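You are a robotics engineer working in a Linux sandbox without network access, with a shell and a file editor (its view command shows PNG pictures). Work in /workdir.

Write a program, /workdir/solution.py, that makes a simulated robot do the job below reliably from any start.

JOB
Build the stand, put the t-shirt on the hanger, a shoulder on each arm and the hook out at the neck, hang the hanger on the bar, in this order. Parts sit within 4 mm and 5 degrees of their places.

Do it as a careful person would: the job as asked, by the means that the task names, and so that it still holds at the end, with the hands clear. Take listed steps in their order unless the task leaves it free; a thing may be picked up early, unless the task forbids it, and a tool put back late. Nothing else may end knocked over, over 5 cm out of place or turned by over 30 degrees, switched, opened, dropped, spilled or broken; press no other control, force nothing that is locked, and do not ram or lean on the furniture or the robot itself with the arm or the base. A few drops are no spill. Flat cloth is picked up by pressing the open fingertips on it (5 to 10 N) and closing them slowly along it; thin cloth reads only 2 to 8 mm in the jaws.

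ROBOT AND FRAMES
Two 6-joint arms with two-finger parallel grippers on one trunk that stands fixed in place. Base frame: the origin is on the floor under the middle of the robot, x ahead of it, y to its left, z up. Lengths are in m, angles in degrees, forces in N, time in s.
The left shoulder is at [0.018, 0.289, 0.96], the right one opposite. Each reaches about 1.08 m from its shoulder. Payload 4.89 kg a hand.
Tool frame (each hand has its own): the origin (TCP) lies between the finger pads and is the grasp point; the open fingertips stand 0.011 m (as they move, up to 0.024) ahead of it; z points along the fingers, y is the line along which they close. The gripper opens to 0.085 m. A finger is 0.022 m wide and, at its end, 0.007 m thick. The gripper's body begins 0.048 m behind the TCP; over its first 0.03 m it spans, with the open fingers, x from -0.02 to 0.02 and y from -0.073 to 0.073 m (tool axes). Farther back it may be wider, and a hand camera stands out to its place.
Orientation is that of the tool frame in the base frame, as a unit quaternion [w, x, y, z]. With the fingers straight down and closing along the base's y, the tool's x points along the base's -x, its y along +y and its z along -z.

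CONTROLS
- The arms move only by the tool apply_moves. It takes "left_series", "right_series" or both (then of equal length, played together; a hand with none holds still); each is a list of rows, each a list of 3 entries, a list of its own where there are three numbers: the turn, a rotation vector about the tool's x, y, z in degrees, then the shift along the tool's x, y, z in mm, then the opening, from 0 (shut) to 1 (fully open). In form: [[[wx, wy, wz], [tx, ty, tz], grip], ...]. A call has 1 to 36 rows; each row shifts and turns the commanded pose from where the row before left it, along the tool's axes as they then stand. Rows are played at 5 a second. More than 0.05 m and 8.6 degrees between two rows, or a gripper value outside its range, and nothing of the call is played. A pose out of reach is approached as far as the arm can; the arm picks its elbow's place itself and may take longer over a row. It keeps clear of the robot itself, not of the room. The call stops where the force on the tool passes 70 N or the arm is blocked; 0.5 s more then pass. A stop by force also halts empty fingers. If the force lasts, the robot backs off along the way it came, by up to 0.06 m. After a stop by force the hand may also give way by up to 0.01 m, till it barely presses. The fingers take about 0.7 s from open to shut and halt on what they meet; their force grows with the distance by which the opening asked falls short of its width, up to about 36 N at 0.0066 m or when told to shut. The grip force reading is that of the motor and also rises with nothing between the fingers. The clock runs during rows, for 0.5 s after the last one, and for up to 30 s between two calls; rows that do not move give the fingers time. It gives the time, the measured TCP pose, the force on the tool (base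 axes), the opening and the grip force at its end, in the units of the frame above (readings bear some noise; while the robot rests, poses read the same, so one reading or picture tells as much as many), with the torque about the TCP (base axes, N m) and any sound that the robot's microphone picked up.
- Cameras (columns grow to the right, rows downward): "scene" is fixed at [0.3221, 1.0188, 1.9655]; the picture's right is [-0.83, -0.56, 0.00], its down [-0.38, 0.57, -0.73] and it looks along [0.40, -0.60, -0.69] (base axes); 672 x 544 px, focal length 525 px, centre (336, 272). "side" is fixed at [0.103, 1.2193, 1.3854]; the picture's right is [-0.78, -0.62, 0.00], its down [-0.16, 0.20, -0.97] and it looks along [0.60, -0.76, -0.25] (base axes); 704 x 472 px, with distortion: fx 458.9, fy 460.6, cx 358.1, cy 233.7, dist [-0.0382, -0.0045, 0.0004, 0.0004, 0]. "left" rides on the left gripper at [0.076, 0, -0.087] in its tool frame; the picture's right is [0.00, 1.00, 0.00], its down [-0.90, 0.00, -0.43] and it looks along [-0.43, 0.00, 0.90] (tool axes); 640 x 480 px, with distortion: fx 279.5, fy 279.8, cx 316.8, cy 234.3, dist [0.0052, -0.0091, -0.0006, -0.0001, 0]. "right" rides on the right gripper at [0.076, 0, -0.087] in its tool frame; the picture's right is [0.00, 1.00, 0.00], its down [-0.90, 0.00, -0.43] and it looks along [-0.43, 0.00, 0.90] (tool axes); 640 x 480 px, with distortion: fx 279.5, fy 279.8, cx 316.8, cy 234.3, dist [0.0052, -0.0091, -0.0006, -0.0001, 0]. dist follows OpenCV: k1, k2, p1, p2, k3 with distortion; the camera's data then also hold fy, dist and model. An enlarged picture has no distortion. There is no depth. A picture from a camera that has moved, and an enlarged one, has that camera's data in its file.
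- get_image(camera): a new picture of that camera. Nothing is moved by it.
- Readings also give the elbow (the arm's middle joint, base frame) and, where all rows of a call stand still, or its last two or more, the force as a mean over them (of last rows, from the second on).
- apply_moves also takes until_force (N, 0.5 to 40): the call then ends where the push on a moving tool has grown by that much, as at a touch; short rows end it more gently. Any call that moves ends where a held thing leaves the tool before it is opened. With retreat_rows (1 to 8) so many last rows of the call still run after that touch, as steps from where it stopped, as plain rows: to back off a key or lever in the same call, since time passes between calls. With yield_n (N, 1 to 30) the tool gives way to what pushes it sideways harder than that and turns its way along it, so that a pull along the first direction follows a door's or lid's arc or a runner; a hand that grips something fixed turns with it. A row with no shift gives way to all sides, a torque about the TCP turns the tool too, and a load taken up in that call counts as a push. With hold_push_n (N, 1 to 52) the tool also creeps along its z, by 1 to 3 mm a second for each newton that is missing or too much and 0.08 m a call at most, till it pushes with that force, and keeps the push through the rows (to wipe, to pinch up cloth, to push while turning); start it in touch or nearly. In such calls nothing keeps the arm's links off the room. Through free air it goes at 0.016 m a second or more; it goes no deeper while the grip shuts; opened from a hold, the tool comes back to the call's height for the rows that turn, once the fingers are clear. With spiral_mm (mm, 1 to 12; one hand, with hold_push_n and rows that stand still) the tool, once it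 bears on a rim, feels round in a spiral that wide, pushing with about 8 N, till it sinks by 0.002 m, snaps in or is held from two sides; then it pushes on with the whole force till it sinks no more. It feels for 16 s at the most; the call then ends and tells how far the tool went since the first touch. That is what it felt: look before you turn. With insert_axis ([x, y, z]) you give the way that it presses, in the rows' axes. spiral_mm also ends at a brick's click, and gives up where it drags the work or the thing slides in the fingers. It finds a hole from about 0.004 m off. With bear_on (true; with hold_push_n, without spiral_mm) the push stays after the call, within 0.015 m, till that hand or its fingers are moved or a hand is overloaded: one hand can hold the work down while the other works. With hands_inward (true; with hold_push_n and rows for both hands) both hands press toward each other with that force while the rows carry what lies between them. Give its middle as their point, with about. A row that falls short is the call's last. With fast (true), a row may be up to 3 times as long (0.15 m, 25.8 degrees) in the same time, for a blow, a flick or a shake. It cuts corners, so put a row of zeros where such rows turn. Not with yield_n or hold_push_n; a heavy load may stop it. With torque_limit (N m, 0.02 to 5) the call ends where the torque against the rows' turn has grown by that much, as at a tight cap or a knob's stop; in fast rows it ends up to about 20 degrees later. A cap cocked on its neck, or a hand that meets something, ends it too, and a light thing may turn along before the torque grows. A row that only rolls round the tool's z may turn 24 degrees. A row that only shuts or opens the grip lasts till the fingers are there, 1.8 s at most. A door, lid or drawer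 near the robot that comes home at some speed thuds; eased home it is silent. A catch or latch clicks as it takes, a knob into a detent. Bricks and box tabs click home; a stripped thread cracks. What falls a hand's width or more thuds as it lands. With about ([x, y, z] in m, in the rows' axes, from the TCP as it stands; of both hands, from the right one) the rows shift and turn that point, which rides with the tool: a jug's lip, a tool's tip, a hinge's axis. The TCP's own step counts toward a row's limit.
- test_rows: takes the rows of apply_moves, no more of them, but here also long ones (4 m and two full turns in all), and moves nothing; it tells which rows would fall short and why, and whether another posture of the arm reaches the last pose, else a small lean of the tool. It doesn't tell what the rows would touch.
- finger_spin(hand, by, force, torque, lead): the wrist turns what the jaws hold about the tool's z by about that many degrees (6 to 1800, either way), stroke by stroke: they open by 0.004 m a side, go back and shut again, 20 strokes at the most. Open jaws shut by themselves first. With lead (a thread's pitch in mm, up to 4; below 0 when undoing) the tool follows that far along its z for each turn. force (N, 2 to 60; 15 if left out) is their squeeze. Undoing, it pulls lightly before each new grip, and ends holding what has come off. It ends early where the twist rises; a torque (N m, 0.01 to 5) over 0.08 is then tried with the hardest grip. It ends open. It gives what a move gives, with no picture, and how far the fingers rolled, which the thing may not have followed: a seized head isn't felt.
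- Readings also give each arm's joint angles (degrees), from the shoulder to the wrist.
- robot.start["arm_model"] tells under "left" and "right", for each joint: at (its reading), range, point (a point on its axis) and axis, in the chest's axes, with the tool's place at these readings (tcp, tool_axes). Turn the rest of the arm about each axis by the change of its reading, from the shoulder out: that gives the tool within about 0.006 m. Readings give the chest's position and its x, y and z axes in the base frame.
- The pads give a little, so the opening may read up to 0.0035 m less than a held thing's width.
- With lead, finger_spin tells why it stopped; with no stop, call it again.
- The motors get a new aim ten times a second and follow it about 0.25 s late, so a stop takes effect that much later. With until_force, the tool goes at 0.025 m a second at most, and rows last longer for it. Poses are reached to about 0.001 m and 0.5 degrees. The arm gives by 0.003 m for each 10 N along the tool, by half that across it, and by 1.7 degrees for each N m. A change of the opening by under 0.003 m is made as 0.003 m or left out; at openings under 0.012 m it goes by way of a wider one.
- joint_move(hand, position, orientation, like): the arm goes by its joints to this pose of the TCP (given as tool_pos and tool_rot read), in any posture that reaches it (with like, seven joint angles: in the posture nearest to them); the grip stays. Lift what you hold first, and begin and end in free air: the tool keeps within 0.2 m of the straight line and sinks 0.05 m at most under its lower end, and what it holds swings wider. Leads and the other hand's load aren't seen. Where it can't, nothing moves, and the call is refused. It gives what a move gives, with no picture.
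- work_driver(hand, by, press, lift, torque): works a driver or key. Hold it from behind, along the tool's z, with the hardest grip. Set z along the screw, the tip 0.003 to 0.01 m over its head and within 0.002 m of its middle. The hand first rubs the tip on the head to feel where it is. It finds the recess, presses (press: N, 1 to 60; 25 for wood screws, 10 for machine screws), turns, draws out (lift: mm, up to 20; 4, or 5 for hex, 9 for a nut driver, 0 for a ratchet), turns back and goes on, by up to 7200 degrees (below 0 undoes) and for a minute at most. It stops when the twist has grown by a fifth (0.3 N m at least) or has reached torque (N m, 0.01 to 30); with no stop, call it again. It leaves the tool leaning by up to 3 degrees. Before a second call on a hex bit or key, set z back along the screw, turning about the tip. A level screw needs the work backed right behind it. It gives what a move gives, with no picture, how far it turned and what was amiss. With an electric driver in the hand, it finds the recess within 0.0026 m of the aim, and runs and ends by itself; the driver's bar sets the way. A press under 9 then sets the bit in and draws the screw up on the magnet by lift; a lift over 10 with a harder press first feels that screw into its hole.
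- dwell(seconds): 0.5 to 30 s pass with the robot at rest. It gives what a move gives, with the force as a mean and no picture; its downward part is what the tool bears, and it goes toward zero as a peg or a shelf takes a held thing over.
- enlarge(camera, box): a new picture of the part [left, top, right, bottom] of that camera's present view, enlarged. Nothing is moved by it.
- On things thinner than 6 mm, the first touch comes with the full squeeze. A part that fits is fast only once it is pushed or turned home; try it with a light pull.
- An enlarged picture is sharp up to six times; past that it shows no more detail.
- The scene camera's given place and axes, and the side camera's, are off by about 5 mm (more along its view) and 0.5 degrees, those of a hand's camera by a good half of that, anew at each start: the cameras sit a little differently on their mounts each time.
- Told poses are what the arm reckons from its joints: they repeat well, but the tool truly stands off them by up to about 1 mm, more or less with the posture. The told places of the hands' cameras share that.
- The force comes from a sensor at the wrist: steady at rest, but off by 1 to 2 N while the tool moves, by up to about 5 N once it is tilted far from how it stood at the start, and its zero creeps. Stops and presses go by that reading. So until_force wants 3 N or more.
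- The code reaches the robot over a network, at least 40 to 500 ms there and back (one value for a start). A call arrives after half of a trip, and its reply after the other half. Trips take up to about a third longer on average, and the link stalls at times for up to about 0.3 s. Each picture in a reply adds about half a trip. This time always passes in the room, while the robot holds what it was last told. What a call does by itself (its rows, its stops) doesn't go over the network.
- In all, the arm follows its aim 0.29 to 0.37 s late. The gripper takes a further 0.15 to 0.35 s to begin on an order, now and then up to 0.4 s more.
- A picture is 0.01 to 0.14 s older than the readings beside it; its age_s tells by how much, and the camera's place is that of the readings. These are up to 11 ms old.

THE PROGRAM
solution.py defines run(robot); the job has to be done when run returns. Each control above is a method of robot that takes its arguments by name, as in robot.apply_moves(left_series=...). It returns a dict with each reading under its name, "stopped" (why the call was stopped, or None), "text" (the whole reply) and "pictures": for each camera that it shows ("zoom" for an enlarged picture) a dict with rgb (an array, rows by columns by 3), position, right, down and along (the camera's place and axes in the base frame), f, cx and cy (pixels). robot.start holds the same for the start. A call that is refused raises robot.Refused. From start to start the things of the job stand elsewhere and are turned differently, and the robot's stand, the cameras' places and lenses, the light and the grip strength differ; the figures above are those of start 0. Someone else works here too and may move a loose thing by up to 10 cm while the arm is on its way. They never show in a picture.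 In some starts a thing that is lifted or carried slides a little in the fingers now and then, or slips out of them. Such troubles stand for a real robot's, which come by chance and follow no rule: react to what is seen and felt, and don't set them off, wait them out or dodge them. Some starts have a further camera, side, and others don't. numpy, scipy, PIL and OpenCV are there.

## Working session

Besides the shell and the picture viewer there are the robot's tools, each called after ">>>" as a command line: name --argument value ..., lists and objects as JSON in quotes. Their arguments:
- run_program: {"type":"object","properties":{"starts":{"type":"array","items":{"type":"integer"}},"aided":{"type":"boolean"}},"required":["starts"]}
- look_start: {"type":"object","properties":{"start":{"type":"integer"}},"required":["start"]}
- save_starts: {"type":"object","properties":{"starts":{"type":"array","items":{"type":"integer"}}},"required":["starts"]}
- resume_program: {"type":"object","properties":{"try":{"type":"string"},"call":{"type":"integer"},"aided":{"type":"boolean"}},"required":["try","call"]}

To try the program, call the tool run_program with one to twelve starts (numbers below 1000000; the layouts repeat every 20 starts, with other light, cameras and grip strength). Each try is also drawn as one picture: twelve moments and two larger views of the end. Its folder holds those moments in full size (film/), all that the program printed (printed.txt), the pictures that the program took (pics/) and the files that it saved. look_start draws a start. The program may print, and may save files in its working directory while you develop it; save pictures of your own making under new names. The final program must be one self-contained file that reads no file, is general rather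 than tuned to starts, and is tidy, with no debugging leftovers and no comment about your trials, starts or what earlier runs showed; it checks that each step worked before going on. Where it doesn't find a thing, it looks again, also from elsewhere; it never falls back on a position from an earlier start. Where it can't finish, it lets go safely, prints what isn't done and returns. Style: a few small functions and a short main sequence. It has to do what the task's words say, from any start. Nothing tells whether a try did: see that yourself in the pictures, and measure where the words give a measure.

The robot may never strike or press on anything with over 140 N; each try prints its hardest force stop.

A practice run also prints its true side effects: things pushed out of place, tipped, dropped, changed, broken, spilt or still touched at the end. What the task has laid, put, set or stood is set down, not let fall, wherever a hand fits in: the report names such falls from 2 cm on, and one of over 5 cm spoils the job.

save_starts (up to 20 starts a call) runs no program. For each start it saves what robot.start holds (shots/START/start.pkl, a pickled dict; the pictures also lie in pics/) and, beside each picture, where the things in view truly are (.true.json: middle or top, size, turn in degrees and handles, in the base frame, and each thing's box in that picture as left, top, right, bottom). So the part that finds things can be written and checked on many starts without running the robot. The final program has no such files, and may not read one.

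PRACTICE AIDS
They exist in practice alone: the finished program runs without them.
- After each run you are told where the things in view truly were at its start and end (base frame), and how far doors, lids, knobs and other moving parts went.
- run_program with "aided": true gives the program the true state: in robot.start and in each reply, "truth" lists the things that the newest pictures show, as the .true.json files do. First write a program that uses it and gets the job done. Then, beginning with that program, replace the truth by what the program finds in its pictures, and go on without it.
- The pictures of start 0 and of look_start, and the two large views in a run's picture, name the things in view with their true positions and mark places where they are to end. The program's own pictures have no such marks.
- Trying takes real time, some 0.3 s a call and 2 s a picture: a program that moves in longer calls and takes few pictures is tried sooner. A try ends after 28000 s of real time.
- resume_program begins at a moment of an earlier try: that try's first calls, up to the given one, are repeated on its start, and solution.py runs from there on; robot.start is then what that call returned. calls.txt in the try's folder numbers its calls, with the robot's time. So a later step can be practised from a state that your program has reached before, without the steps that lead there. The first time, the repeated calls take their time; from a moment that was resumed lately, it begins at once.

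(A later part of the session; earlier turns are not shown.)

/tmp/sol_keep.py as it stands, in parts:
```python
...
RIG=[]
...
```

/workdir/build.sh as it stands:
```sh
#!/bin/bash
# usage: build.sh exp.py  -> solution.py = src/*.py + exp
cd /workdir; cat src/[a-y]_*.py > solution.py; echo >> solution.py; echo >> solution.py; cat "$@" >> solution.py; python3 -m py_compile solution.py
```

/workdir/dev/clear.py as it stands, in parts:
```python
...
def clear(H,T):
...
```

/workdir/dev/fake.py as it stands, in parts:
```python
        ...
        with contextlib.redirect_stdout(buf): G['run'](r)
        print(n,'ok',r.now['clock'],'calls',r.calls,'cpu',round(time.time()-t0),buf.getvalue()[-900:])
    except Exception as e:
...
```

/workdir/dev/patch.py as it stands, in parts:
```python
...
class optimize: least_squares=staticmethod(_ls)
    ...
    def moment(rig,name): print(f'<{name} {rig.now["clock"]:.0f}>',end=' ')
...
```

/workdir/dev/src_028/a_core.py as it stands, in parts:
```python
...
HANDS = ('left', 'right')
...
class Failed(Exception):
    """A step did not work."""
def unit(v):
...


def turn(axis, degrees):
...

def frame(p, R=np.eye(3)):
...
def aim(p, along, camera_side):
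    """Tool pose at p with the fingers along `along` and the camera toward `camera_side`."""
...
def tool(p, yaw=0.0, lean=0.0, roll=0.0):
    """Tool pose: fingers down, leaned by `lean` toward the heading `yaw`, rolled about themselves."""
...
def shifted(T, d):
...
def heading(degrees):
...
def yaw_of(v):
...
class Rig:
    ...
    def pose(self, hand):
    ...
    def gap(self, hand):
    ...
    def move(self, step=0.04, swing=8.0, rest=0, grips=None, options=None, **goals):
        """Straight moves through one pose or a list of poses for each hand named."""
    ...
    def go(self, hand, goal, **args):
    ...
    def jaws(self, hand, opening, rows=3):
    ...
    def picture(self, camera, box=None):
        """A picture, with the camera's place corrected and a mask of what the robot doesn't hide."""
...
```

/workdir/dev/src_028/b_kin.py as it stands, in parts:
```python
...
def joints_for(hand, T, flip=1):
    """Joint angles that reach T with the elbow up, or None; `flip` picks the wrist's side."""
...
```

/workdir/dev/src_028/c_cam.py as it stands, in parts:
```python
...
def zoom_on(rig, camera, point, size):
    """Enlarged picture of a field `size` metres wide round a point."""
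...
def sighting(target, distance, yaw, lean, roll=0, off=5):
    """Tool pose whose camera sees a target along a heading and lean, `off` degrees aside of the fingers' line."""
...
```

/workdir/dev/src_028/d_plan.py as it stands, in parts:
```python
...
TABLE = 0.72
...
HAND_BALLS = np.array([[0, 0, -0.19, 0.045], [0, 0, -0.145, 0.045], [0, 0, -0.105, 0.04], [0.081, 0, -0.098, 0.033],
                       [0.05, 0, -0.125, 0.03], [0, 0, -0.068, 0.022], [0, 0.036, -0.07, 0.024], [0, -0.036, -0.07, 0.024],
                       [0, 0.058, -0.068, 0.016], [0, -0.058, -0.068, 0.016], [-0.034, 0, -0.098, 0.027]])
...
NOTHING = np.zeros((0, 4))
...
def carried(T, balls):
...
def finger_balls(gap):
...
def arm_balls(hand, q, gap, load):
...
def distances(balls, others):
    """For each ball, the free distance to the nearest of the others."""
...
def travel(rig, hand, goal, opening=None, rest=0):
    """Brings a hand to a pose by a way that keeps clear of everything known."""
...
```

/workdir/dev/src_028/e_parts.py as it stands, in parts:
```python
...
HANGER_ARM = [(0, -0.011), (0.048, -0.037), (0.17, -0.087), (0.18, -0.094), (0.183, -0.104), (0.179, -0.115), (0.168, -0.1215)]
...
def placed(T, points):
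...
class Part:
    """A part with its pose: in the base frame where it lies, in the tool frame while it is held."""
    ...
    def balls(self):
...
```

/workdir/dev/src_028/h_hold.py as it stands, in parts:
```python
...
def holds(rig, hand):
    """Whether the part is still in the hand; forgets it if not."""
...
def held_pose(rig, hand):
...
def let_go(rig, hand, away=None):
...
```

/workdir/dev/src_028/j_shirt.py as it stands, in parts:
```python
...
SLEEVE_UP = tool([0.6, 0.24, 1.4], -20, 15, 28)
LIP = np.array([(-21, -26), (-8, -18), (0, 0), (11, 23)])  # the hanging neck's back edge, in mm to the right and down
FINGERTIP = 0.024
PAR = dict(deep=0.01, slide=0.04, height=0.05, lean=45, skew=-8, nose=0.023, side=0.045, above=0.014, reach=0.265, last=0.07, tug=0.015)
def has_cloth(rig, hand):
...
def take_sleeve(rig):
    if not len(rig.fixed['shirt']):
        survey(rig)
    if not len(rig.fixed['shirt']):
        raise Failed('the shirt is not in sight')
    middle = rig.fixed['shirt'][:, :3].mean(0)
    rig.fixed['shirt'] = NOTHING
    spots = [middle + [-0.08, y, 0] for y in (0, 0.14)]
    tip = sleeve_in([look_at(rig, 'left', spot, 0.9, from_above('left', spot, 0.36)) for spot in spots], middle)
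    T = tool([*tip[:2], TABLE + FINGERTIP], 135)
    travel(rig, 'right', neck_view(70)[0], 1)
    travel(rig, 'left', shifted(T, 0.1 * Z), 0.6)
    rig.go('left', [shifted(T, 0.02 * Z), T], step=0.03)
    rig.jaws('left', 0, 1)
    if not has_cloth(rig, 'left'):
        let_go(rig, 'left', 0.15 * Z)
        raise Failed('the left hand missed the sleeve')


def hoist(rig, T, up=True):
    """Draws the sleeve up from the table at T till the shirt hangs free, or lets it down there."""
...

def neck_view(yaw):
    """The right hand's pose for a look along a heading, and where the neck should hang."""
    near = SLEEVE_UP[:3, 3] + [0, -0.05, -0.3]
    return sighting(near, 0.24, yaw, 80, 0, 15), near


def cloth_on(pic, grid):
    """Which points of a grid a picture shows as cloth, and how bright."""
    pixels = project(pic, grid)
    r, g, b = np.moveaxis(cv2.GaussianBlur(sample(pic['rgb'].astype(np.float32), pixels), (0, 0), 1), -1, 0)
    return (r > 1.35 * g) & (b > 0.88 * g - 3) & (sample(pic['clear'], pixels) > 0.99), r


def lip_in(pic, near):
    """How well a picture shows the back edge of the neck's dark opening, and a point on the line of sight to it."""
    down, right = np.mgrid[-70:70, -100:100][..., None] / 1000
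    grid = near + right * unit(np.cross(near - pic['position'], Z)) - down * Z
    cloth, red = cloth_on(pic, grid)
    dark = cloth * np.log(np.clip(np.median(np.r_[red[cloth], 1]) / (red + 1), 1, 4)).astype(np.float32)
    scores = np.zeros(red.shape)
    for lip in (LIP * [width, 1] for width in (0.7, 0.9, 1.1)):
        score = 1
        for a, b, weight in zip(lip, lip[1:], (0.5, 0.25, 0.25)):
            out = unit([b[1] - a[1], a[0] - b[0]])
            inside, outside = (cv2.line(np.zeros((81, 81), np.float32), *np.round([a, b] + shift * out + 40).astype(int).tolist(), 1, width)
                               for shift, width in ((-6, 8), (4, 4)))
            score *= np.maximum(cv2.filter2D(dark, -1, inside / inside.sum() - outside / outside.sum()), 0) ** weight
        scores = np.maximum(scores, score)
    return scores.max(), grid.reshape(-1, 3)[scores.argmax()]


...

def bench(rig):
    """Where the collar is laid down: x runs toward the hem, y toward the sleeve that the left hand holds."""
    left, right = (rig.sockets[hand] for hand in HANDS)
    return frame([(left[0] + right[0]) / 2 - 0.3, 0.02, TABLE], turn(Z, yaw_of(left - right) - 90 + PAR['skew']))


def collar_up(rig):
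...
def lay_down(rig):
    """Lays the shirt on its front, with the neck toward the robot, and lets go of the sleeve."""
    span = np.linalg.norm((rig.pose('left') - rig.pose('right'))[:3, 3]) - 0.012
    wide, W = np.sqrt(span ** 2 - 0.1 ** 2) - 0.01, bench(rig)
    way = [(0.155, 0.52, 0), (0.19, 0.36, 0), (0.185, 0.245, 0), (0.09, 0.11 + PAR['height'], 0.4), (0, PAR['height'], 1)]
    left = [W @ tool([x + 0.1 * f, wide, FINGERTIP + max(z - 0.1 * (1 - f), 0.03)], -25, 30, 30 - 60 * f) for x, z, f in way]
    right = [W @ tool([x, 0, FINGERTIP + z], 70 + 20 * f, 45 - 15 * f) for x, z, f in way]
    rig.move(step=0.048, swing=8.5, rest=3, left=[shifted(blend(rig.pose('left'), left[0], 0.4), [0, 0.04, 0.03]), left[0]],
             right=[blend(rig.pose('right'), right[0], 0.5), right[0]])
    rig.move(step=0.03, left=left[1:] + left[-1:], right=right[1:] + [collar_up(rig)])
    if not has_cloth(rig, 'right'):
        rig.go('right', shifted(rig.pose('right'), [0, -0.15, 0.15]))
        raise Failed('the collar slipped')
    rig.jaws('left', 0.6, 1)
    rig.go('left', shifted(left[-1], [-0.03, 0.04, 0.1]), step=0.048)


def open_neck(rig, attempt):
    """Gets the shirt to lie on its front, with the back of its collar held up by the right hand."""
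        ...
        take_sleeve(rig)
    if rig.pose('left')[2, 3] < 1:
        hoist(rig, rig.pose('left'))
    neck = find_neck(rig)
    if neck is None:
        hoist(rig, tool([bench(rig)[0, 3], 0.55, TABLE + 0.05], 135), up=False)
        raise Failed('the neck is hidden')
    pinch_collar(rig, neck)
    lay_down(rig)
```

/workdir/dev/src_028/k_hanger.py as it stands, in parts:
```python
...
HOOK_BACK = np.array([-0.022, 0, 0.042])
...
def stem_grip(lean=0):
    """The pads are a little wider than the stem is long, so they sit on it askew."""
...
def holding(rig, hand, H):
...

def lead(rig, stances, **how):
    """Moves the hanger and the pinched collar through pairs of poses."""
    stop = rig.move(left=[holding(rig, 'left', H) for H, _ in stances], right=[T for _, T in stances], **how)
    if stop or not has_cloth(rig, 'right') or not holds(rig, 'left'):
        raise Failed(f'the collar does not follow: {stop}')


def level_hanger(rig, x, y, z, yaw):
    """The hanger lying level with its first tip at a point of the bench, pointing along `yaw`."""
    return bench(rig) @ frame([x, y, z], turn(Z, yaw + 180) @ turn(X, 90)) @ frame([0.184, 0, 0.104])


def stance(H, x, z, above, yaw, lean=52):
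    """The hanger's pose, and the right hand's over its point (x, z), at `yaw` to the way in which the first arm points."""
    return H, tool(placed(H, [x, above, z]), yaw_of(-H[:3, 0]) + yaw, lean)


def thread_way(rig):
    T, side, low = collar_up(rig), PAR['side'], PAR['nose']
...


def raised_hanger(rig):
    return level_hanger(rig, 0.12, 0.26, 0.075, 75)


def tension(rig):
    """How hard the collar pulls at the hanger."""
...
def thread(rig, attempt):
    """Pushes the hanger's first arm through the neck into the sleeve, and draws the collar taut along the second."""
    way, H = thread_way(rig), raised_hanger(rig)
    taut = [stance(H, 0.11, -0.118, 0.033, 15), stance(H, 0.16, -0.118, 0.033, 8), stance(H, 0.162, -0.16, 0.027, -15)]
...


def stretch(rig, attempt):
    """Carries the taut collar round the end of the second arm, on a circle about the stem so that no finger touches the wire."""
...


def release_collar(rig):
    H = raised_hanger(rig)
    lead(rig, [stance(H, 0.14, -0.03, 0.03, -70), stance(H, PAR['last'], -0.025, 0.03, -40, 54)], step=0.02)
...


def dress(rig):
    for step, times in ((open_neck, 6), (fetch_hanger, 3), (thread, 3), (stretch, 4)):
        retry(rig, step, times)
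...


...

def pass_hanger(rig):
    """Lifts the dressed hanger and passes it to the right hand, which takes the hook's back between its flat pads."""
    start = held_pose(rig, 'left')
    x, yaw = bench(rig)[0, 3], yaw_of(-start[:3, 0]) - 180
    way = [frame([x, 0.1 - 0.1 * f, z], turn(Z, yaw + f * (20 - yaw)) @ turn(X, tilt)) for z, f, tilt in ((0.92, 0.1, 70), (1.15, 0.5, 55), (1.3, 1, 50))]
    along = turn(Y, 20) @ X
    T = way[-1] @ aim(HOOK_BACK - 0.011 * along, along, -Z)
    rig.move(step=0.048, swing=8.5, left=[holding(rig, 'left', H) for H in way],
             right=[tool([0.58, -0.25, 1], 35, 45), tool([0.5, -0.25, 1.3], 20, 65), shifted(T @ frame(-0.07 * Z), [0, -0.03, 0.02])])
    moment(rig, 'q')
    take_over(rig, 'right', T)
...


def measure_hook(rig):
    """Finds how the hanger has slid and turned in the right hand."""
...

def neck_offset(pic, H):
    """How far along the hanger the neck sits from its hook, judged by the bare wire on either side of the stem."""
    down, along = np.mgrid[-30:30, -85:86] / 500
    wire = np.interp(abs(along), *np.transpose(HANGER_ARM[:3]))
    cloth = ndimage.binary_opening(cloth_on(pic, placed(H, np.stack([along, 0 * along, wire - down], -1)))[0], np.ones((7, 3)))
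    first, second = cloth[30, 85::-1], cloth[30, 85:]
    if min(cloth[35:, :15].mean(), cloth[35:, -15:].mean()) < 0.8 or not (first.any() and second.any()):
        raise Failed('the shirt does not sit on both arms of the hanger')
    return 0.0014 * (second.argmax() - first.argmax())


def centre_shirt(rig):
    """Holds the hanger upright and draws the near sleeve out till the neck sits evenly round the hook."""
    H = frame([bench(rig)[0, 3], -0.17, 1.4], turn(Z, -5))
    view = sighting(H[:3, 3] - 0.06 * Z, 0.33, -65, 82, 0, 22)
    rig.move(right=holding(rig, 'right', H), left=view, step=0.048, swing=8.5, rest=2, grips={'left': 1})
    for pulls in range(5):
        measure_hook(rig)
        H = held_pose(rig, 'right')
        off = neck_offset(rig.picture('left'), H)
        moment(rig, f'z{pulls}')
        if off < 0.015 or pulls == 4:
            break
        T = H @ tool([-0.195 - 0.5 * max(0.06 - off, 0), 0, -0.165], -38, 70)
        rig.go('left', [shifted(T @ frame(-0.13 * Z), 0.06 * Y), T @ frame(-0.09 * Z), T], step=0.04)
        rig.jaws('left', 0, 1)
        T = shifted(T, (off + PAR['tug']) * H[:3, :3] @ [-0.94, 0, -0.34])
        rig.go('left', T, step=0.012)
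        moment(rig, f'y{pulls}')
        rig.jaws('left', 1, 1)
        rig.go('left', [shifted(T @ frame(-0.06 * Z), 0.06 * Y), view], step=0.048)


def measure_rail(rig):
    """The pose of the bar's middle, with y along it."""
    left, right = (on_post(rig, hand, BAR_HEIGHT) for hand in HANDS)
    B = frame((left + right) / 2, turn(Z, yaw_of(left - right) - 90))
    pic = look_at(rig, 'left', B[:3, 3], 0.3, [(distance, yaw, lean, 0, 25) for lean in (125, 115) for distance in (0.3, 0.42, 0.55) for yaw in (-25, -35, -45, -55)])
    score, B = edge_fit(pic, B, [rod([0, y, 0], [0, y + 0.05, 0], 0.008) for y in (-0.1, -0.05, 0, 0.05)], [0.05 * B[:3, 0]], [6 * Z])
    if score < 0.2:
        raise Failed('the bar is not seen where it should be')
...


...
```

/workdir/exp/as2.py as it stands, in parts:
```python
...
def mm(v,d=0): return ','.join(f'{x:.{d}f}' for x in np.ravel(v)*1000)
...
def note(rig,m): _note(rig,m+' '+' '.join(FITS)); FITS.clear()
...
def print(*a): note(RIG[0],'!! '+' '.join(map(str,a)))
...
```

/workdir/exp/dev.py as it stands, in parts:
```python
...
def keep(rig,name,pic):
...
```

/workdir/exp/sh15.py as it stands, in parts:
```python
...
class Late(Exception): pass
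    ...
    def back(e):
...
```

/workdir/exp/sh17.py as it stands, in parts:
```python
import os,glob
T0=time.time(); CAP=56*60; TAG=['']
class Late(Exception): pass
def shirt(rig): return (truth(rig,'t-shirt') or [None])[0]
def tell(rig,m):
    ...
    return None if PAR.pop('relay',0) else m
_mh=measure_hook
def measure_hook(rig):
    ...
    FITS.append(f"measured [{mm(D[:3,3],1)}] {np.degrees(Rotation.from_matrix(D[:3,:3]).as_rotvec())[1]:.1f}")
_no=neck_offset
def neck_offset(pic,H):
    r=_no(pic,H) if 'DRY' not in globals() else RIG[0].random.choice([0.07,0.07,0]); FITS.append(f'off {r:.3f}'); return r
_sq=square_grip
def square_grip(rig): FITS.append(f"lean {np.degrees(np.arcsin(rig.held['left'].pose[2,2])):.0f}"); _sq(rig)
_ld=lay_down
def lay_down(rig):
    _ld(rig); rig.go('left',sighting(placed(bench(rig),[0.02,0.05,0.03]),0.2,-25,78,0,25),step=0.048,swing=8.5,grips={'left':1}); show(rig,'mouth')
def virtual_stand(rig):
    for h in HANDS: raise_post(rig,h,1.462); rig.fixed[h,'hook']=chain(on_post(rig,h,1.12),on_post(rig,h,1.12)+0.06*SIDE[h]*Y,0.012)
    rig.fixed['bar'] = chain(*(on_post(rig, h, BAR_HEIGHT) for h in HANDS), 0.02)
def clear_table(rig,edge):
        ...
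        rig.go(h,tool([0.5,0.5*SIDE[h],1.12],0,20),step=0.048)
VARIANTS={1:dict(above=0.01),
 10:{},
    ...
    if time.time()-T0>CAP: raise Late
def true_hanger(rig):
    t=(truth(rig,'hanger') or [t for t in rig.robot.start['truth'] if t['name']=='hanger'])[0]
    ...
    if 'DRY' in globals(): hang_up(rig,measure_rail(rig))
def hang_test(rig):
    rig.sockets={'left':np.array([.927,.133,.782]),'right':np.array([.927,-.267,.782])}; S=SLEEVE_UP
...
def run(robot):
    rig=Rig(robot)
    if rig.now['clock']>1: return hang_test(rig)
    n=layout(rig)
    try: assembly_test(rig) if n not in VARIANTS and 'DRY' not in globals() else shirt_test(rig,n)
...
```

View /tmp/m1.png

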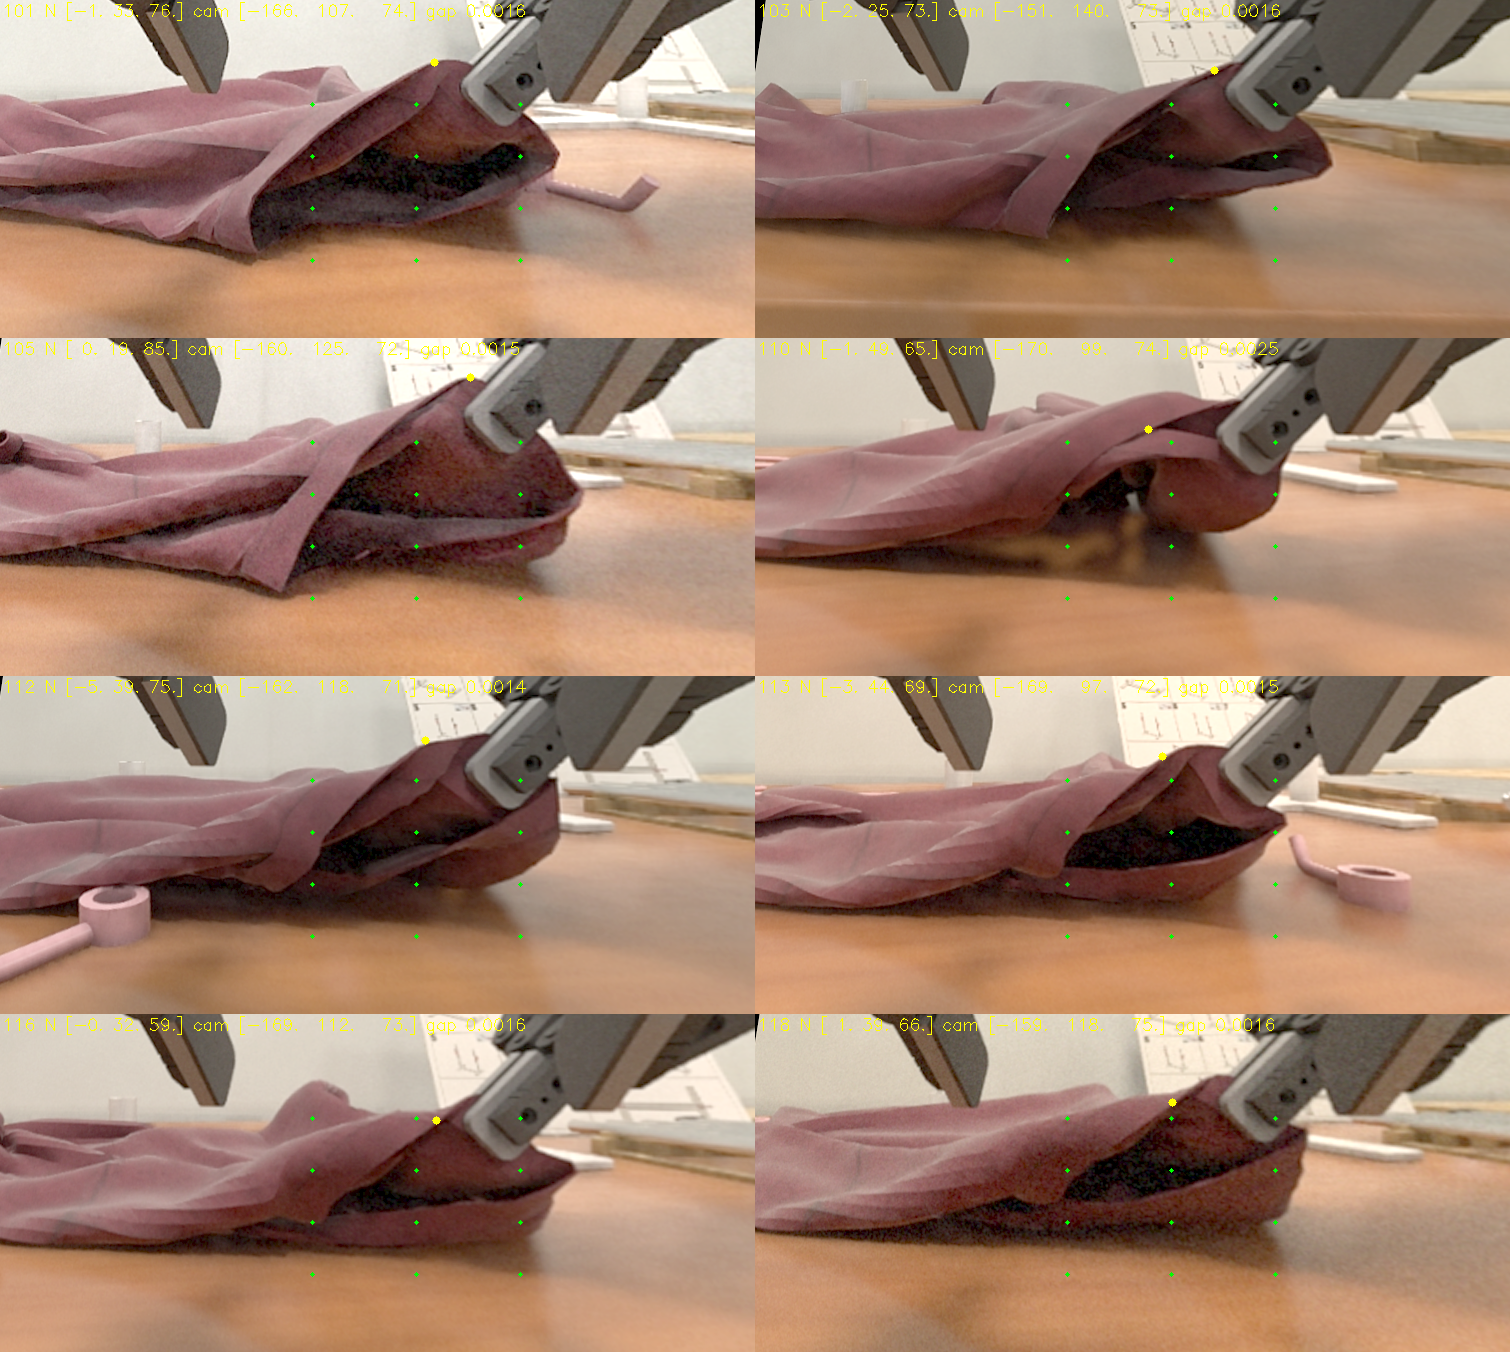

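```bash
cd /workdir && cat dev/patch.py && python3 - <<'E'
import re
p='/workdir/src/j_shirt.py'; s=open(p).read()
s=s.replace('''LIP = np.array([(-21, -26), (-8, -18), (0, 0), (11, 23)])  # the hanging neck's back edge, in mm to the right and down
''','''NECK_LEVEL = SLEEVE_UP[:3, 3] + [0.002, 0.008, -0.317]  # under the held sleeve, as high as the neck hangs
''')
s=re.sub(r"PAR = dict\(.*\)\n","PAR = dict(deep=0.01, slide=0.036, height=0.05, lean=45, skew=-8, nose=0.046, side=0.047, above=0.014, reach=0.265, last=0.06, tug=0.025, dip=60, pitch=20)\n",s)
a=s.index('def neck_view'); b=s.index('def cloth_on')
s=s[:a]+'''def neck_view(yaw):
    return sighting(NECK_LEVEL - 0.055 * Y, 0.24, yaw, 90, 0, 25)


'''+s[b:]
s=s.replace("neck_view(70)[0]","neck_view(75)")
a=s.index('def lip_in'); b=s.index('def bench')
s=s[:a]+'''def lip_in(pic, spots):
    """For each of the spots at the neck's level, how clearly a picture shows the right edge of a dark, slanting slit there."""
    middle = NECK_LEVEL - 0.055 * Y
    ahead, toward = middle - pic['position'], spots - pic['position']
    across = unit(np.cross(ahead, Z))
    down, right = np.mgrid[-12:13, -130:130][..., None] / 1000
    darkness = []
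    for slant in np.arange(-0.2, 0.9, 0.15):
        cloth, red = cloth_on(pic, middle + (right + slant * down) * across - down * Z)
        darkness.append((cloth * np.log(np.clip(np.median(np.r_[red[cloth], 1]) / (red + 1), 1, 4))).mean(0))
    edges = ndimage.correlate1d(darkness, [0.15, 0.2, 0.3, 0.35, 0, -0.45, -0.35, -0.2, 0]).max(0)
    return np.interp((toward @ across) * (ahead @ ahead) / (toward @ ahead), right[0, :, 0], edges)


def find_neck(rig):
    """The middle of the collar's back edge; None if it is hidden."""
    spots = NECK_LEVEL + np.array([radius * heading(yaw) for radius in np.arange(0.03, 0.09, 0.001) for yaw in range(-170, -10)])
    scores = []
    for yaw in (75, 50, 25):
        rig.go('right', neck_view(yaw), step=0.048, swing=8.5, grips={'right': 1})
        scores.append(lip_in(rig.picture('right'), spots))
    best = np.sum(scores, 0).argmax()
    return spots[best] if np.median(scores, 0)[best] > 0.6 else None


def twirl(rig, degrees):
    """Turns the hanging shirt."""
    rig.go('left', [SLEEVE_UP @ frame(0 * Z, turn(Z, -np.clip(degrees, -70, 110)))], swing=8.5, rest=10)


def pinch_collar(rig, neck, attempt):
    """Puts one finger into the neck, slides it down toward the shoulder seam and shuts the jaws on the collar's back."""
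    yaw, aside, deep = ((122, 0, 0), (135, 0.003, 0.006), (112, -0.002, 0.004))[attempt % 3]
    T = tool(neck, yaw_of(neck - NECK_LEVEL) + yaw, 90, -22) @ frame([0, aside, deep])
    way = [0, 0, -0.006], [0, -0.012, -0.004], [0.004, -0.013, PAR['deep']], [PAR['slide'] - 0.002 * min(attempt, 4), -0.014, PAR['deep']]
    rig.go('right', [T @ frame(-0.085 * Z), T @ frame(-0.045 * Z)], step=0.048, grips={'right': 0.27})
    moment(rig, 'c')
    rig.go('right', [T @ frame(p) for p in way], step=0.015)
    rig.jaws('right', 0, 1)
    moment(rig, 'd')
    if not has_cloth(rig, 'right') or rig.gap('right') > 0.0022:
        let_go(rig, 'right', -0.12 * rig.pose('right')[:3, 2])
        raise Failed('the right hand missed the collar')


'''+s[b:]
s=s.replace("x + 0.1 * f, wide,","x + 0.08 * f, wide,")
a=s.index('    if rig.pose(\'left\')[2, 3] < 1:')
s=s[:a]+'''    if rig.pose('left')[2, 3] < 1:
        hoist(rig, rig.pose('left'))
    neck = find_neck(rig)
    turned, off = -yaw_of(rig.pose('left')[:3, 0] @ SLEEVE_UP[:3, :3]), 70 if neck is None else -82 - yaw_of(neck - NECK_LEVEL)
    if abs(off) > 35:
        if neck is None and attempt % 2:
            hoist(rig, tool([bench(rig)[0, 3], 0.55, TABLE + 0.05], 135), up=False)
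        else:
            twirl(rig, turned + off)
        raise Failed('the neck does not face the right hand')
    pinch_collar(rig, neck, attempt)
    lay_down(rig)
'''
open(p,'w').write(s)

p='/workdir/src/k_hanger.py'; s=open(p).read()
a=s.index('def lead'); b=s.index('def level_hanger')
s=s[:a]+'''def lead(rig, stances, **how):
    """Moves the hanger and the pinched collar through pairs of poses; goes on after a stop if its force has passed."""
    for _ in range(3):
        corners = np.array([(held_pose(rig, 'left'), rig.pose('right'))] + stances)[..., :3, 3].reshape(-1, 6)
        stop = rig.move(left=[holding(rig, 'left', H) for H, _ in stances], right=[T for _, T in stances], **how)
        if not has_cloth(rig, 'right') or not holds(rig, 'left') or stop and tension(rig) > 25:
            break
        if not stop:
            return
        away = np.linalg.norm(corners - np.r_[held_pose(rig, 'left')[:3, 3], rig.pose('right')[:3, 3]], axis=1)
        stances = stances[np.argmin(away[:-1] + away[1:] - np.linalg.norm(np.diff(corners, axis=0), axis=1)):]
    raise Failed(f'the collar does not follow: {stop}')


'''+s[b:]
a=s.index('def thread_way'); b=s.index('def raised_hanger')
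s=s[:a]+'''def thread_way(rig, attempt):
    T, H = collar_up(rig), raised_hanger(rig)
    y, z = np.array([PAR['side'], PAR['nose']]) + ((0, 0), (0.004, 0.007), (-0.004, -0.007))[attempt % 3]
    return [(level_hanger(rig, -0.05, y - 0.012, z, 33), T), (level_hanger(rig, 0.015, y, z, 36), T),
            (level_hanger(rig, 0.036, 0.066, z + 0.002, 43), shifted(T, (z - 0.038) * Z)),
            (level_hanger(rig, 0.055, 0.09, 0.046, 50), shifted(T, [0.012, 0, 0.012])),
            stance(level_hanger(rig, 0.07, 0.16, 0.042, 65), -0.03, -0.13, 0.04, 28),
            stance(level_hanger(rig, 0.068, 0.26, 0.042, 78), 0.06, -0.125, 0.036, 18),
            stance(H, 0.11, -0.118, 0.033, 15), stance(H, 0.16, -0.118, 0.033, 8), stance(H, 0.162, -0.16, 0.027, -15)]


'''+s[b:]
s=s.replace("level_hanger(rig, 0.12, 0.26, 0.075, 75)","level_hanger(rig, 0.1, 0.27, 0.075, 76)")
a=s.index('    way, H = thread_way(rig), raised'); b=s.index('def stretch')
s=s[:a]+'''    way = thread_way(rig, attempt)
    if not attempt:
        travel(rig, 'left', shifted(holding(rig, 'left', way[0][0]), 0.02 * Z))
    lead(rig, way[:2], step=0.025)
    moment(rig, 'e')
    lead(rig, way[2:6], step=0.02)
    moment(rig, 'g')
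    lead(rig, way[6:], step=0.02)
    moment(rig, 'i')
    if tension(rig) < 7:
        lead(rig, way[::-1], step=0.03)
        raise Failed('the hanger did not go into the neck')


'''+s[b:]
a=s.index('def release_collar'); b=s.index('def dress')
s=s[:a]+'''def lift_shirt(rig):
    """Lifts the hanger with the collar held beside its stem, and dips the first arm so that the sleeve slides out along it."""
    H = raised_hanger(rig)
    beside = np.linalg.inv(H) @ stance(H, PAR['last'], -0.025, 0.028, -30, 62)[1]
    way = [H] + [frame([H[0, 3], H[1, 3] - y, z], H[:3, :3] @ turn(Z, dip) @ turn(X, -pitch)) for y, z, dip, pitch in
                 ((0.06, 0.95, 0.5 * PAR['dip'], 0), (0.1, 1.12, PAR['dip'], PAR['pitch']), (0.1, 1.3, PAR['dip'], PAR['pitch']), (0.1, 1.3, 5, PAR['pitch']))]
    lead(rig, [stance(H, 0.14, -0.03, 0.03, -70), (H, H @ beside)], step=0.02)
    moment(rig, 'p')
    lead(rig, [(P, P @ beside) for P in way[1:-1]], step=0.045)
    moment(rig, 'k')
    lead(rig, [(P, P @ beside) for P in way[-1:]], step=0.045)
    rig.jaws('right', 0.2, 1)
    rig.go('right', rig.pose('right') @ frame(-0.08 * Z), step=0.03)
    moment(rig, 'm')


'''+s[b:]
s=s.replace("    release_collar(rig)\n","    lift_shirt(rig)\n").replace("(open_neck, 6)","(open_neck, 8)")
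a=s.index('def pass_hanger'); b=s.index("    moment(rig, 'q')")
s=s[:a]+'''def pass_hanger(rig):
    """Passes the dressed hanger to the right hand, which takes the hook's back between its flat pads."""
    way = [frame([bench(rig)[0, 3], y, 1.3], turn(Z, yaw) @ turn(X, tilt)) for y, yaw, tilt in ((0.04, -95, 65), (0.04, -45, 55), (0, 20, 50))]
    along = turn(Y, 20) @ X
    T = way[-1] @ aim(HOOK_BACK - 0.011 * along, along, -Z)
    rig.move(step=0.048, swing=8.5, left=[holding(rig, 'left', H) for H in way],
             right=[tool([0.48, -0.22, 1.38], 35, 60), tool([0.5, -0.25, 1.33], 20, 65), shifted(T @ frame(-0.07 * Z), [0, -0.03, 0.02])])
'''+s[b:]
a=s.index('def neck_offset'); b=s.index('def measure_rail')
s=s[:a]+'''def neck_offset(pic, H):
    """How far along the hanger the neck sits from its hook: the middle of the bare stretch of wire."""
    down, along = np.mgrid[-10:10, -88:89] / 500
    wire = np.interp(abs(along), *np.transpose(HANGER_ARM[:4]))
    cloth = ndimage.binary_opening(cloth_on(pic, placed(H, np.stack([along, 0 * along, wire - down], -1)))[0], np.ones((7, 3)))
    stretches, count = ndimage.label(~cloth[11])
    bare = along[0, stretches == 1 + np.bincount(stretches)[1:].argmax()] if count else [1]
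    if np.abs(bare).max() > 0.17:
        raise Failed('the shirt does not sit on both arms of the hanger')
    return bare.mean()


def sleeve_edge(pic, H):
    """How far out the cloth reaches just under the first arm."""
    z, x = np.mgrid[-82:-68, -120:-40] / 500
    return x[0, np.argmax(np.r_[cloth_on(pic, placed(H, np.stack([x, 0 * x, z], -1)))[0].mean(0)[:-1], 1] > 0.6)]


def centre_shirt(rig):
    """Holds the hanger upright and draws the near sleeve out till the neck sits evenly round the hook."""
    H = frame([bench(rig)[0, 3], -0.17, 1.45], turn(Z, -5))
    view = sighting(H[:3, 3] - 0.06 * Z, 0.33, -65, 86, 0, 25)
    rig.move(right=holding(rig, 'right', H), left=view, step=0.048, swing=8.5, rest=2, grips={'left': 1})
    for pulls in range(5):
        measure_hook(rig)
        H, pic = held_pose(rig, 'right'), rig.picture('left')
        moment(rig, f'z{pulls}')
        off = neck_offset(pic, H)
        if off < 0.015 or pulls == 4:
            break
        T = H @ tool([sleeve_edge(pic, H) + 0.02, 0, -0.152], -38, 88)
        rig.go('left', [shifted(T @ frame(-0.13 * Z), 0.06 * Y), T @ frame(-0.09 * Z), T], step=0.04)
        rig.jaws('left', 0, 1)
        way = [H @ tool([-0.185 - out, 0, z], -38, 88) for out, z in ((0.025, -0.15), (off + PAR['tug'], -0.12))]
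        rig.go('left', way, step=0.005, options=dict(until_force=7))
        moment(rig, f'y{pulls}')
        rig.jaws('left', 1, 1)
        rig.go('left', [shifted(rig.pose('left') @ frame(-0.06 * Z), 0.06 * Y), view], step=0.048)


'''+s[b:]
open(p,'w').write(s)
E
```

```text
NAMES={'joiner':'tube joiner','hook':'side hook','head':'post head','knob':'end knob','tube':'steel tube','bar':'top bar','eye':'top bar','hanger':'hanger'}
def true_parts(th):
    out=[]
    for kind,name in list(NAMES.items())[:6]:
        for t in th:
            if t['name']!=name: continue
            c=np.array(t['centre']); y=t['yaw']
            if kind=='tube': T=frame(c,turn(Z,wrap(y+90,180)))@frame(-0.1675*X,turn(Y,90))
            elif kind=='bar': T=frame(c-0.008*Z,turn(Z,y))
            elif kind=='hook': T=frame([*(c-0.025*heading(y))[:2],TABLE],turn(Z,y))@RESTS[kind][0]
            elif kind=='knob': T=frame([*(c+0.016*heading(y))[:2],TABLE],turn(Z,y+180))@RESTS[kind][0]
            else: T=frame([*c[:2],TABLE])
            out.append(Part(kind,T))
    return out
class _V:
    def __init__(s,*a): s.share={'cloth':np.zeros((9,9))}
    def figure(s,*a): return 0,0
    def peak(s,*a):
        b=[t for t in TH if t['name']=='rail base'][0]; return 1,frame([*b['centre'][:2],0.732],turn(Z,b['yaw']+180))
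    def point(s,p): c=[t for t in TH if t['name']=='t-shirt'][0]['centre']; return np.array([[c[0]+a,c[1]+b,0.732] for a in (-.05,0,.05) for b in (-.06,0,.06)])
TopView=_V
_survey=survey; _inspect=inspect
def survey(rig,attempt=0):
    global TH,small_parts,rods
    TH=rig.robot.start['truth']; parts=rig.loose or true_parts(TH)
    small_parts=lambda v:[p for p in rig.loose or parts if p.kind not in LONG]; rods=lambda v:[p for p in rig.loose or parts if p.kind in LONG]
    _survey(rig,attempt)
def edge_fit(pics,T,*a,**k): return 1,T
class _F: cost=0
def _ls(f,x,**a): r=_F(); r.x=x; return r
class optimize: least_squares=staticmethod(_ls)
def clear_of(*a): return None
_co=close_on
def close_on(rig,hand,kind,T):
    rig.robot.width[hand]=0.0075 if kind=='hook' and abs(rig.pose(hand)[2,2])<0.5 else WIDTH[kind]
    _co(rig,hand,kind,T)
    G=np.linalg.inv(rig.held[hand].pose); print(f'{kind[:2]}{hand[0].upper()}{G[2,3]*1000:.0f}/{np.degrees(np.arccos(np.clip(-G[2,2],-1,1))):.0f}'+('r' if G[2,0]>0.5 else ''),end=' ')
_sd=set_down
def set_down(rig,hand): print('RELAY',end=' '); _sd(rig,hand)
def press_on(*a): return True
DRY=1
def slide_home(rig,hand,place,way): place(way); let_go(rig,hand)
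_tv=views_of
def views_of(rig,hand,point,count):
    r=_tv(rig,hand,point,count); print('v'+'/'.join(f"{yaw_of(point-p['position']):.0f}^{np.degrees(np.arcsin(unit(p['position']-point)[2])):.0f}" for p in r),end=' '); return r
def zoom_on(rig,camera,point,size): return camera in HANDS and camera_at(rig,camera,rig.pose(camera))


def note_hanger(rig,view): pass
if 'tell' in globals():
    import builtins; print=builtins.print
    def tell(rig,m): pass
    def note(rig,m):
        if '!!' in m or 'travel' in m: print(m)
    def keep(*a): pass
    _play=Rig.play
    def _pl(s,paths,*a,**k):
        if 'bar' in s.fixed:
          worst=(1,)
          for i in range(len(next(iter(paths.values())))):
            q={h:joints_for(h,paths[h][i]) if h in paths else s.joints(h) for h in HANDS}
            for h in HANDS:
                if slack(q[h])<0: print('SLACK',h,s.now['clock'],i,q[h]); return _play(s,paths,*a,**k)
            for h in paths:
                r=Room(s,h,load=NOTHING,beside=arm_balls(OTHER[h],q[OTHER[h]],s.gap(OTHER[h]),NOTHING),without=['shirt']+s.loose); c=r.clearances(q[h]).min(1)[1:]
                c[0]=min(c[0],distances(arm_balls(h,q[h],s.gap(h),load_of(s,h)),r.things).min())
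                worst=min(worst,(round(c.min(),3),h,int(c.argmin()),i))
          if worst[0]<0.015: print('CLOSE',float(worst[0]),*worst[1:],end='; ')
        return _play(s,paths,*a,**k)
    Rig.play=_pl
    Rig.force=lambda s,h: np.array([0,0,s.now['clock']*10])
    _mom=moment
    def moment(rig,name): print(f'<{name} {rig.now["clock"]:.0f}>',end=' ')
    def tension(rig): return 15
```

```bash
cd /workdir && python3 - <<'E'
s=open('exp/sh17.py').read()
a=s.index('def moment'); b=s.index('_mh=measure_hook')
s=s[:a]+'''def moment(rig,name):
    if name in 'cdegil': keep(rig,TAG[0]+name+'_right',rig.picture('right'))
    if name[0] in 'yt': keep(rig,TAG[0]+name+'_left',rig.picture('left'))
    if name[0] in 'kmqys': keep(rig,TAG[0]+name+'_scene',zoom_on(rig,'side' if 'side' in rig.robot.start['pictures'] else 'scene',rig.pose('right')[:3,3]+[0.03,0.05,-0.15],0.8))
    tell(rig,name)
    if name=='i' and tension(rig)<7 or name=='d' and not 0.0011<rig.gap('right')<=0.0022: TAG[0]+='r'
    if time.time()-T0>CAP: raise Late
_si=sleeve_in
def sleeve_in(pics,near):
    rig=RIG[0]; s=shirt(rig)
    for k,q in enumerate(pics): keep(rig,f'heap{k}',q)
    p=np.array((s or [t for t in rig.robot.start['truth'] if t['name']=='t-shirt'][0])['corners'][0])
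    try: tip=_si(pics,near)
    except Exception as e: note(rig,f'sleeve {e!r}'); return p
    note(rig,f'sleeve err [{mm(tip-p)}]')
    return tip
_li=lip_in; SEEN=[]
def lip_in(pic,spots):
    rig=RIG[0]; keep(rig,f"neck{rig.now['clock']:.0f}",pic)
    if 'DRY' in globals(): return 0*spots[:,0]
    s=_li(pic,spots); N=np.array(shirt(rig)['neck'])-NECK_LEVEL; SEEN.append(s); FITS.append(f'({yaw_of(N):.0f},{np.linalg.norm(N[:2])*1000:.0f},{N[2]*1000:.0f})'); return s
_fn=find_neck
def find_neck(rig):
    SEEN.clear(); m=_fn(rig)
    if 'DRY' in globals(): return None if PAR.pop('relay',0) else NECK_LEVEL+0.055*heading(PAR.pop('az',-90))
    N=np.array(shirt(rig)['neck']); az=yaw_of(N-NECK_LEVEL); R=turn(Z,az+122)
    note(rig,f"neck err "+('none' if m is None else f"[{mm((m-N)@R)}]")+f" {np.array(SEEN)[:,np.sum(SEEN,0).argmax()].round(2)}")
    if m is not None and (abs((m-N)@R)>[0.01,0.006,0.012]).any(): FITS.append('TRUE NECK'); return N
    return m
'''+s[b:]
a=s.index('_no=neck_offset'); b=s.index('_sq=square_grip')
s=s[:a]+'''_no=neck_offset
def neck_offset(pic,H):
    rig=RIG[0]
    if 'DRY' in globals(): return rig.random.choice([0.07,0.07,0])
    keep(rig,f"z{rig.now['clock']:.0f}",dict(pic,H=H)); true=(shirt(rig)['neck']-H[:3,3])@H[:3,0]
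    try: r=_no(pic,H)
    except Exception as e: r=0.75*true; FITS.append(repr(e))
    note(rig,f'off {r:.3f} true {true:.3f} edge {sleeve_edge(pic,H):.3f}'); return r
_se=sleeve_edge
def sleeve_edge(pic,H): return RIG[0].random.choice([-0.12,-0.2]) if 'DRY' in globals() else _se(pic,H)
'''+s[b:]
a=s.index('_ld=lay_down'); b=s.index('def virtual_stand'); s=s[:a]+s[b:]
a=s.index('VARIANTS='); b=s.index('def true_hanger')
s=s[:a]+'''VARIANTS={1:{},10:dict(dip=0,pitch=0),11:dict(dip=75),16:dict(dip=45),5:dict(pitch=0),12:dict(pitch=35),13:dict(last=0.05),2:dict(dip=0,pitch=0,tug=0.035),18:dict(dip=75,last=0.07),7:{},14:dict(last=0.05,dip=75),3:dict(dip=45,pitch=35)}
'''+s[b:]
a=s.index('def hang_test'); b=s.index('def run'); s=s[:a]+s[b:]
s=s.replace("    if rig.now['clock']>1: return hang_test(rig)\n","").replace("CAP=56*60","CAP=60*60")
open('exp/sh18.py','w').write(s)
E
./build.sh exp/dev.py exp/as2.py exp/sh18.py && sed -i 's/buf.getvalue()\[-900:\]/buf.getvalue()[-1400:]/g' dev/fake.py && python3 dev/fake.py 1 11 12 14 3
```

```text
1 ok 206.3 calls 93 cpu 1 <c 114> <d 117> haL-0/102r CLOSE 0.009 left 2 33; CLOSE -0.001 left 2 0; <e 157> <g 160> <i 163> CLOSE -0.004 right 2 17; <l 167> CLOSE -0.0 right 2 0; <p 170> SLACK right 169.5 13 None
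<k 173> SLACK left 173.0 5 None
<m 177> SLACK left 177.3 0 None
<q 182> haR46/70 <z0 195> <s 200> CLOSE -0.009 right 0 12; <t 204> CLOSE -0.009 right 0 0; CLOSE 0.012 right 0 0; 
11 ok 210.2 calls 98 cpu 1 <c 119> <d 122> haL1/90r <e 161> <g 164> <i 166> <l 171> CLOSE 0.005 left 1 7; <p 173> SLACK right 173.0 12 None
<k 177> SLACK right 176.7 0 None
<m 181> SLACK left 181.4 0 None
<q 186> haR46/70 <z0 199> <s 204> CLOSE -0.009 right 0 12; <t 207> CLOSE -0.009 right 0 0; CLOSE 0.012 right 0 0; 
12 ok 212.6 calls 98 cpu 1 <c 120> <d 123> haL-1/108r <e 163> <g 166> <i 168> <l 173> CLOSE 0.005 left 1 7; <p 175> SLACK right 175.0 12 None
<k 179> SLACK left 178.9 0 None
<m 184> SLACK left 183.6 0 None
<q 188> haR46/70 <z0 201> <s 206> CLOSE -0.009 right 0 12; <t 210> CLOSE -0.009 right 0 0; CLOSE 0.012 right 0 0; 
14 ok 212.2 calls 98 cpu 1 <c 119> <d 122> haL-0/100r <e 162> <g 165> <i 167> <l 172> CLOSE -0.001 left 1 7; <p 174> SLACK right 174.2 11 None
<k 178> SLACK left 178.1 0 None
<m 183> SLACK left 182.8 0 None
<q 187> haR46/70 <z0 200> <s 206> CLOSE -0.01 right 0 12; <t 209> CLOSE -0.01 right 0 0; CLOSE 0.007 right 0 0; 
3 ok 204.0 calls 90 cpu 2 <c 103> <d 106> haL-0/102r <e 155> <g 158> <i 160> <l 165> CLOSE -0.001 left 1 7; <p 167> CLOSE -0.001 left 1 0; <k 171> SLACK left 170.7 1 None
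<m 175> SLACK left 174.8 0 None
<q 179> haR46/70 <z0 193> <s 198> CLOSE -0.009 right 0 12; <t 201> CLOSE -0.009 right 0 0; CLOSE 0.012 right 0 0; 1 right t=169.5 bad None
1 left t=173.0 bad None
1 left t=175.1 bad None
1 left t=176.0 bad None
11 right t=173.0 bad None
11 left t=176.7 bad None
11 left t=179.2 bad None
11 left t=180.1 bad None
12 left t=175.0 bad None
12 right t=175.0 bad None
12 left t=178.9 bad None
12 left t=181.4 bad None
12 left t=182.3 bad None
14 left t=174.2 bad None
14 right t=174.2 bad None
14 left t=178.1 bad None
14 left t=180.6 bad None
14 left t=181.5 bad None
3 left t=170.7 bad None
3 left t=172.6 bad None
3 left t=173.5 bad None
```

```bash
cd /workdir && cat > /tmp/w.py <<'E'
exec(open('/workdir/dev/lib.py').read())
G=stem_grip()
def hb(T,gap): return carried(T,np.vstack([HAND_BALLS,finger_balls(gap)]))
H=frame([0.58,0.12,0.795],turn(Z,68+180)@turn(X,90))
for last in (0.05,0.06):
  r=[]
  for yaw,lean in product(range(-60,21,10),range(50,80,5)):
    T=stance(H,last,-0.025,0.028,yaw,lean)[1]
    r.append((round(distances(hb(T,0.002),hb(H@G,0.006)).min(),3),round((hb(T,.002)[:,2]-hb(T,.002)[:,3]).min()-TABLE,3),round(distances(hb(T,0.002),Part('hanger',H).balls()).min(),3),yaw,lean))
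  print(last,[tuple(map(float,x)) for x in sorted(r,key=lambda x:-min(x[0],x[1]-0.02,x[2]))[:6]])
def rate(P,B):
    q=[joints_for('left',P@G),joints_for('right',P@B)]
    s=min(map(slack,q))
    if s<0: return s,0
    a,b=(arm_balls(h,k,0.004,NOTHING) for h,k in zip(HANDS,q))
    return s,min(distances(a[:24],b).min(),distances(b[:24],a).min())
B=np.linalg.inv(H)@stance(H,0.06,-0.025,0.028,-40,62)[1]
for dip in (5,45,60,75):
 for pitch in (0,20,35):
  r=[]
  for x,y,yaw in product((0.42,0.46,0.5),(-0.1,-0.05,0,0.05),(68,80,90)):
    P=frame([x,y,1.25],turn(Z,yaw+180)@turn(X,90)@turn(Z,dip)@turn(X,-pitch)); s,c=rate(P,B); r.append((round(min(s,25)),round(float(c),3),x,y,yaw))
  print(dip,pitch,[k for k in r if k[0]>10 and k[2]>0.45 and k[4]==80])
E
python3 /tmp/w.py
```

```text
0.05 [(0.011, 0.038, 0.012, 0.0, 65.0), (0.008, 0.049, 0.012, 0.0, 60.0), (0.007, 0.038, 0.012, -10.0, 65.0), (0.009, 0.06, 0.007, 10.0, 55.0), (0.007, 0.027, 0.013, -20.0, 70.0), (0.01, 0.027, 0.013, -10.0, 70.0)]
0.06 [(0.014, 0.038, 0.013, -10.0, 65.0), (0.018, 0.038, 0.013, 0.0, 65.0), (0.012, 0.06, 0.012, 0.0, 55.0), (0.015, 0.049, 0.012, 0.0, 60.0), (0.013, 0.071, 0.012, 10.0, 50.0), (0.011, 0.049, 0.012, -10.0, 60.0)]
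5 0 [(25, 0.076, 0.46, -0.1, 80), (25, 0.076, 0.46, -0.05, 80), (25, 0.076, 0.46, 0, 80), (25, 0.076, 0.46, 0.05, 80), (25, 0.076, 0.5, -0.1, 80), (25, 0.076, 0.5, -0.05, 80), (25, 0.076, 0.5, 0, 80), (25, 0.076, 0.5, 0.05, 80)]
5 20 [(18, 0.076, 0.46, -0.05, 80), (25, 0.076, 0.46, 0, 80), (25, 0.076, 0.46, 0.05, 80), (19, 0.076, 0.5, 0, 80), (25, 0.076, 0.5, 0.05, 80)]
5 35 [(20, 0.076, 0.46, 0.05, 80)]
45 0 [(25, 0.076, 0.46, -0.1, 80), (25, 0.076, 0.46, -0.05, 80), (25, 0.076, 0.46, 0, 80), (25, 0.076, 0.46, 0.05, 80), (25, 0.076, 0.5, -0.1, 80), (25, 0.076, 0.5, -0.05, 80), (25, 0.076, 0.5, 0, 80), (25, 0.076, 0.5, 0.05, 80)]
45 20 [(25, 0.076, 0.46, -0.1, 80), (25, 0.076, 0.46, -0.05, 80), (25, 0.076, 0.46, 0, 80), (25, 0.076, 0.46, 0.05, 80), (25, 0.076, 0.5, -0.1, 80), (25, 0.076, 0.5, -0.05, 80), (25, 0.076, 0.5, 0, 80), (25, 0.076, 0.5, 0.05, 80)]
45 35 [(25, 0.076, 0.46, -0.1, 80), (25, 0.076, 0.46, -0.05, 80), (25, 0.072, 0.46, 0, 80), (25, 0.068, 0.46, 0.05, 80), (19, 0.075, 0.5, -0.05, 80), (25, 0.071, 0.5, 0, 80), (25, 0.067, 0.5, 0.05, 80)]
60 0 [(17, 0.076, 0.46, -0.1, 80), (15, 0.076, 0.46, -0.05, 80), (15, 0.076, 0.46, 0, 80), (16, 0.076, 0.46, 0.05, 80), (16, 0.076, 0.5, -0.1, 80), (15, 0.076, 0.5, -0.05, 80), (15, 0.076, 0.5, 0, 80), (16, 0.076, 0.5, 0.05, 80)]
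60 20 [(15, 0.076, 0.46, -0.1, 80), (17, 0.074, 0.46, -0.05, 80), (20, 0.066, 0.46, 0, 80), (23, 0.06, 0.46, 0.05, 80), (16, 0.076, 0.5, -0.1, 80), (18, 0.072, 0.5, -0.05, 80), (20, 0.065, 0.5, 0, 80), (24, 0.059, 0.5, 0.05, 80)]
60 35 [(21, 0.063, 0.46, -0.1, 80), (24, 0.059, 0.46, -0.05, 80), (25, 0.055, 0.46, 0, 80), (16, 0.052, 0.46, 0.05, 80), (20, 0.061, 0.5, -0.1, 80), (25, 0.058, 0.5, -0.05, 80), (22, 0.055, 0.5, 0, 80)]
75 0 []
75 20 [(11, 0.047, 0.46, 0, 80), (12, 0.047, 0.5, 0, 80)]
75 35 [(14, 0.046, 0.46, -0.1, 80), (17, 0.044, 0.46, -0.05, 80), (15, 0.045, 0.5, -0.1, 80), (11, 0.044, 0.5, -0.05, 80)]
```

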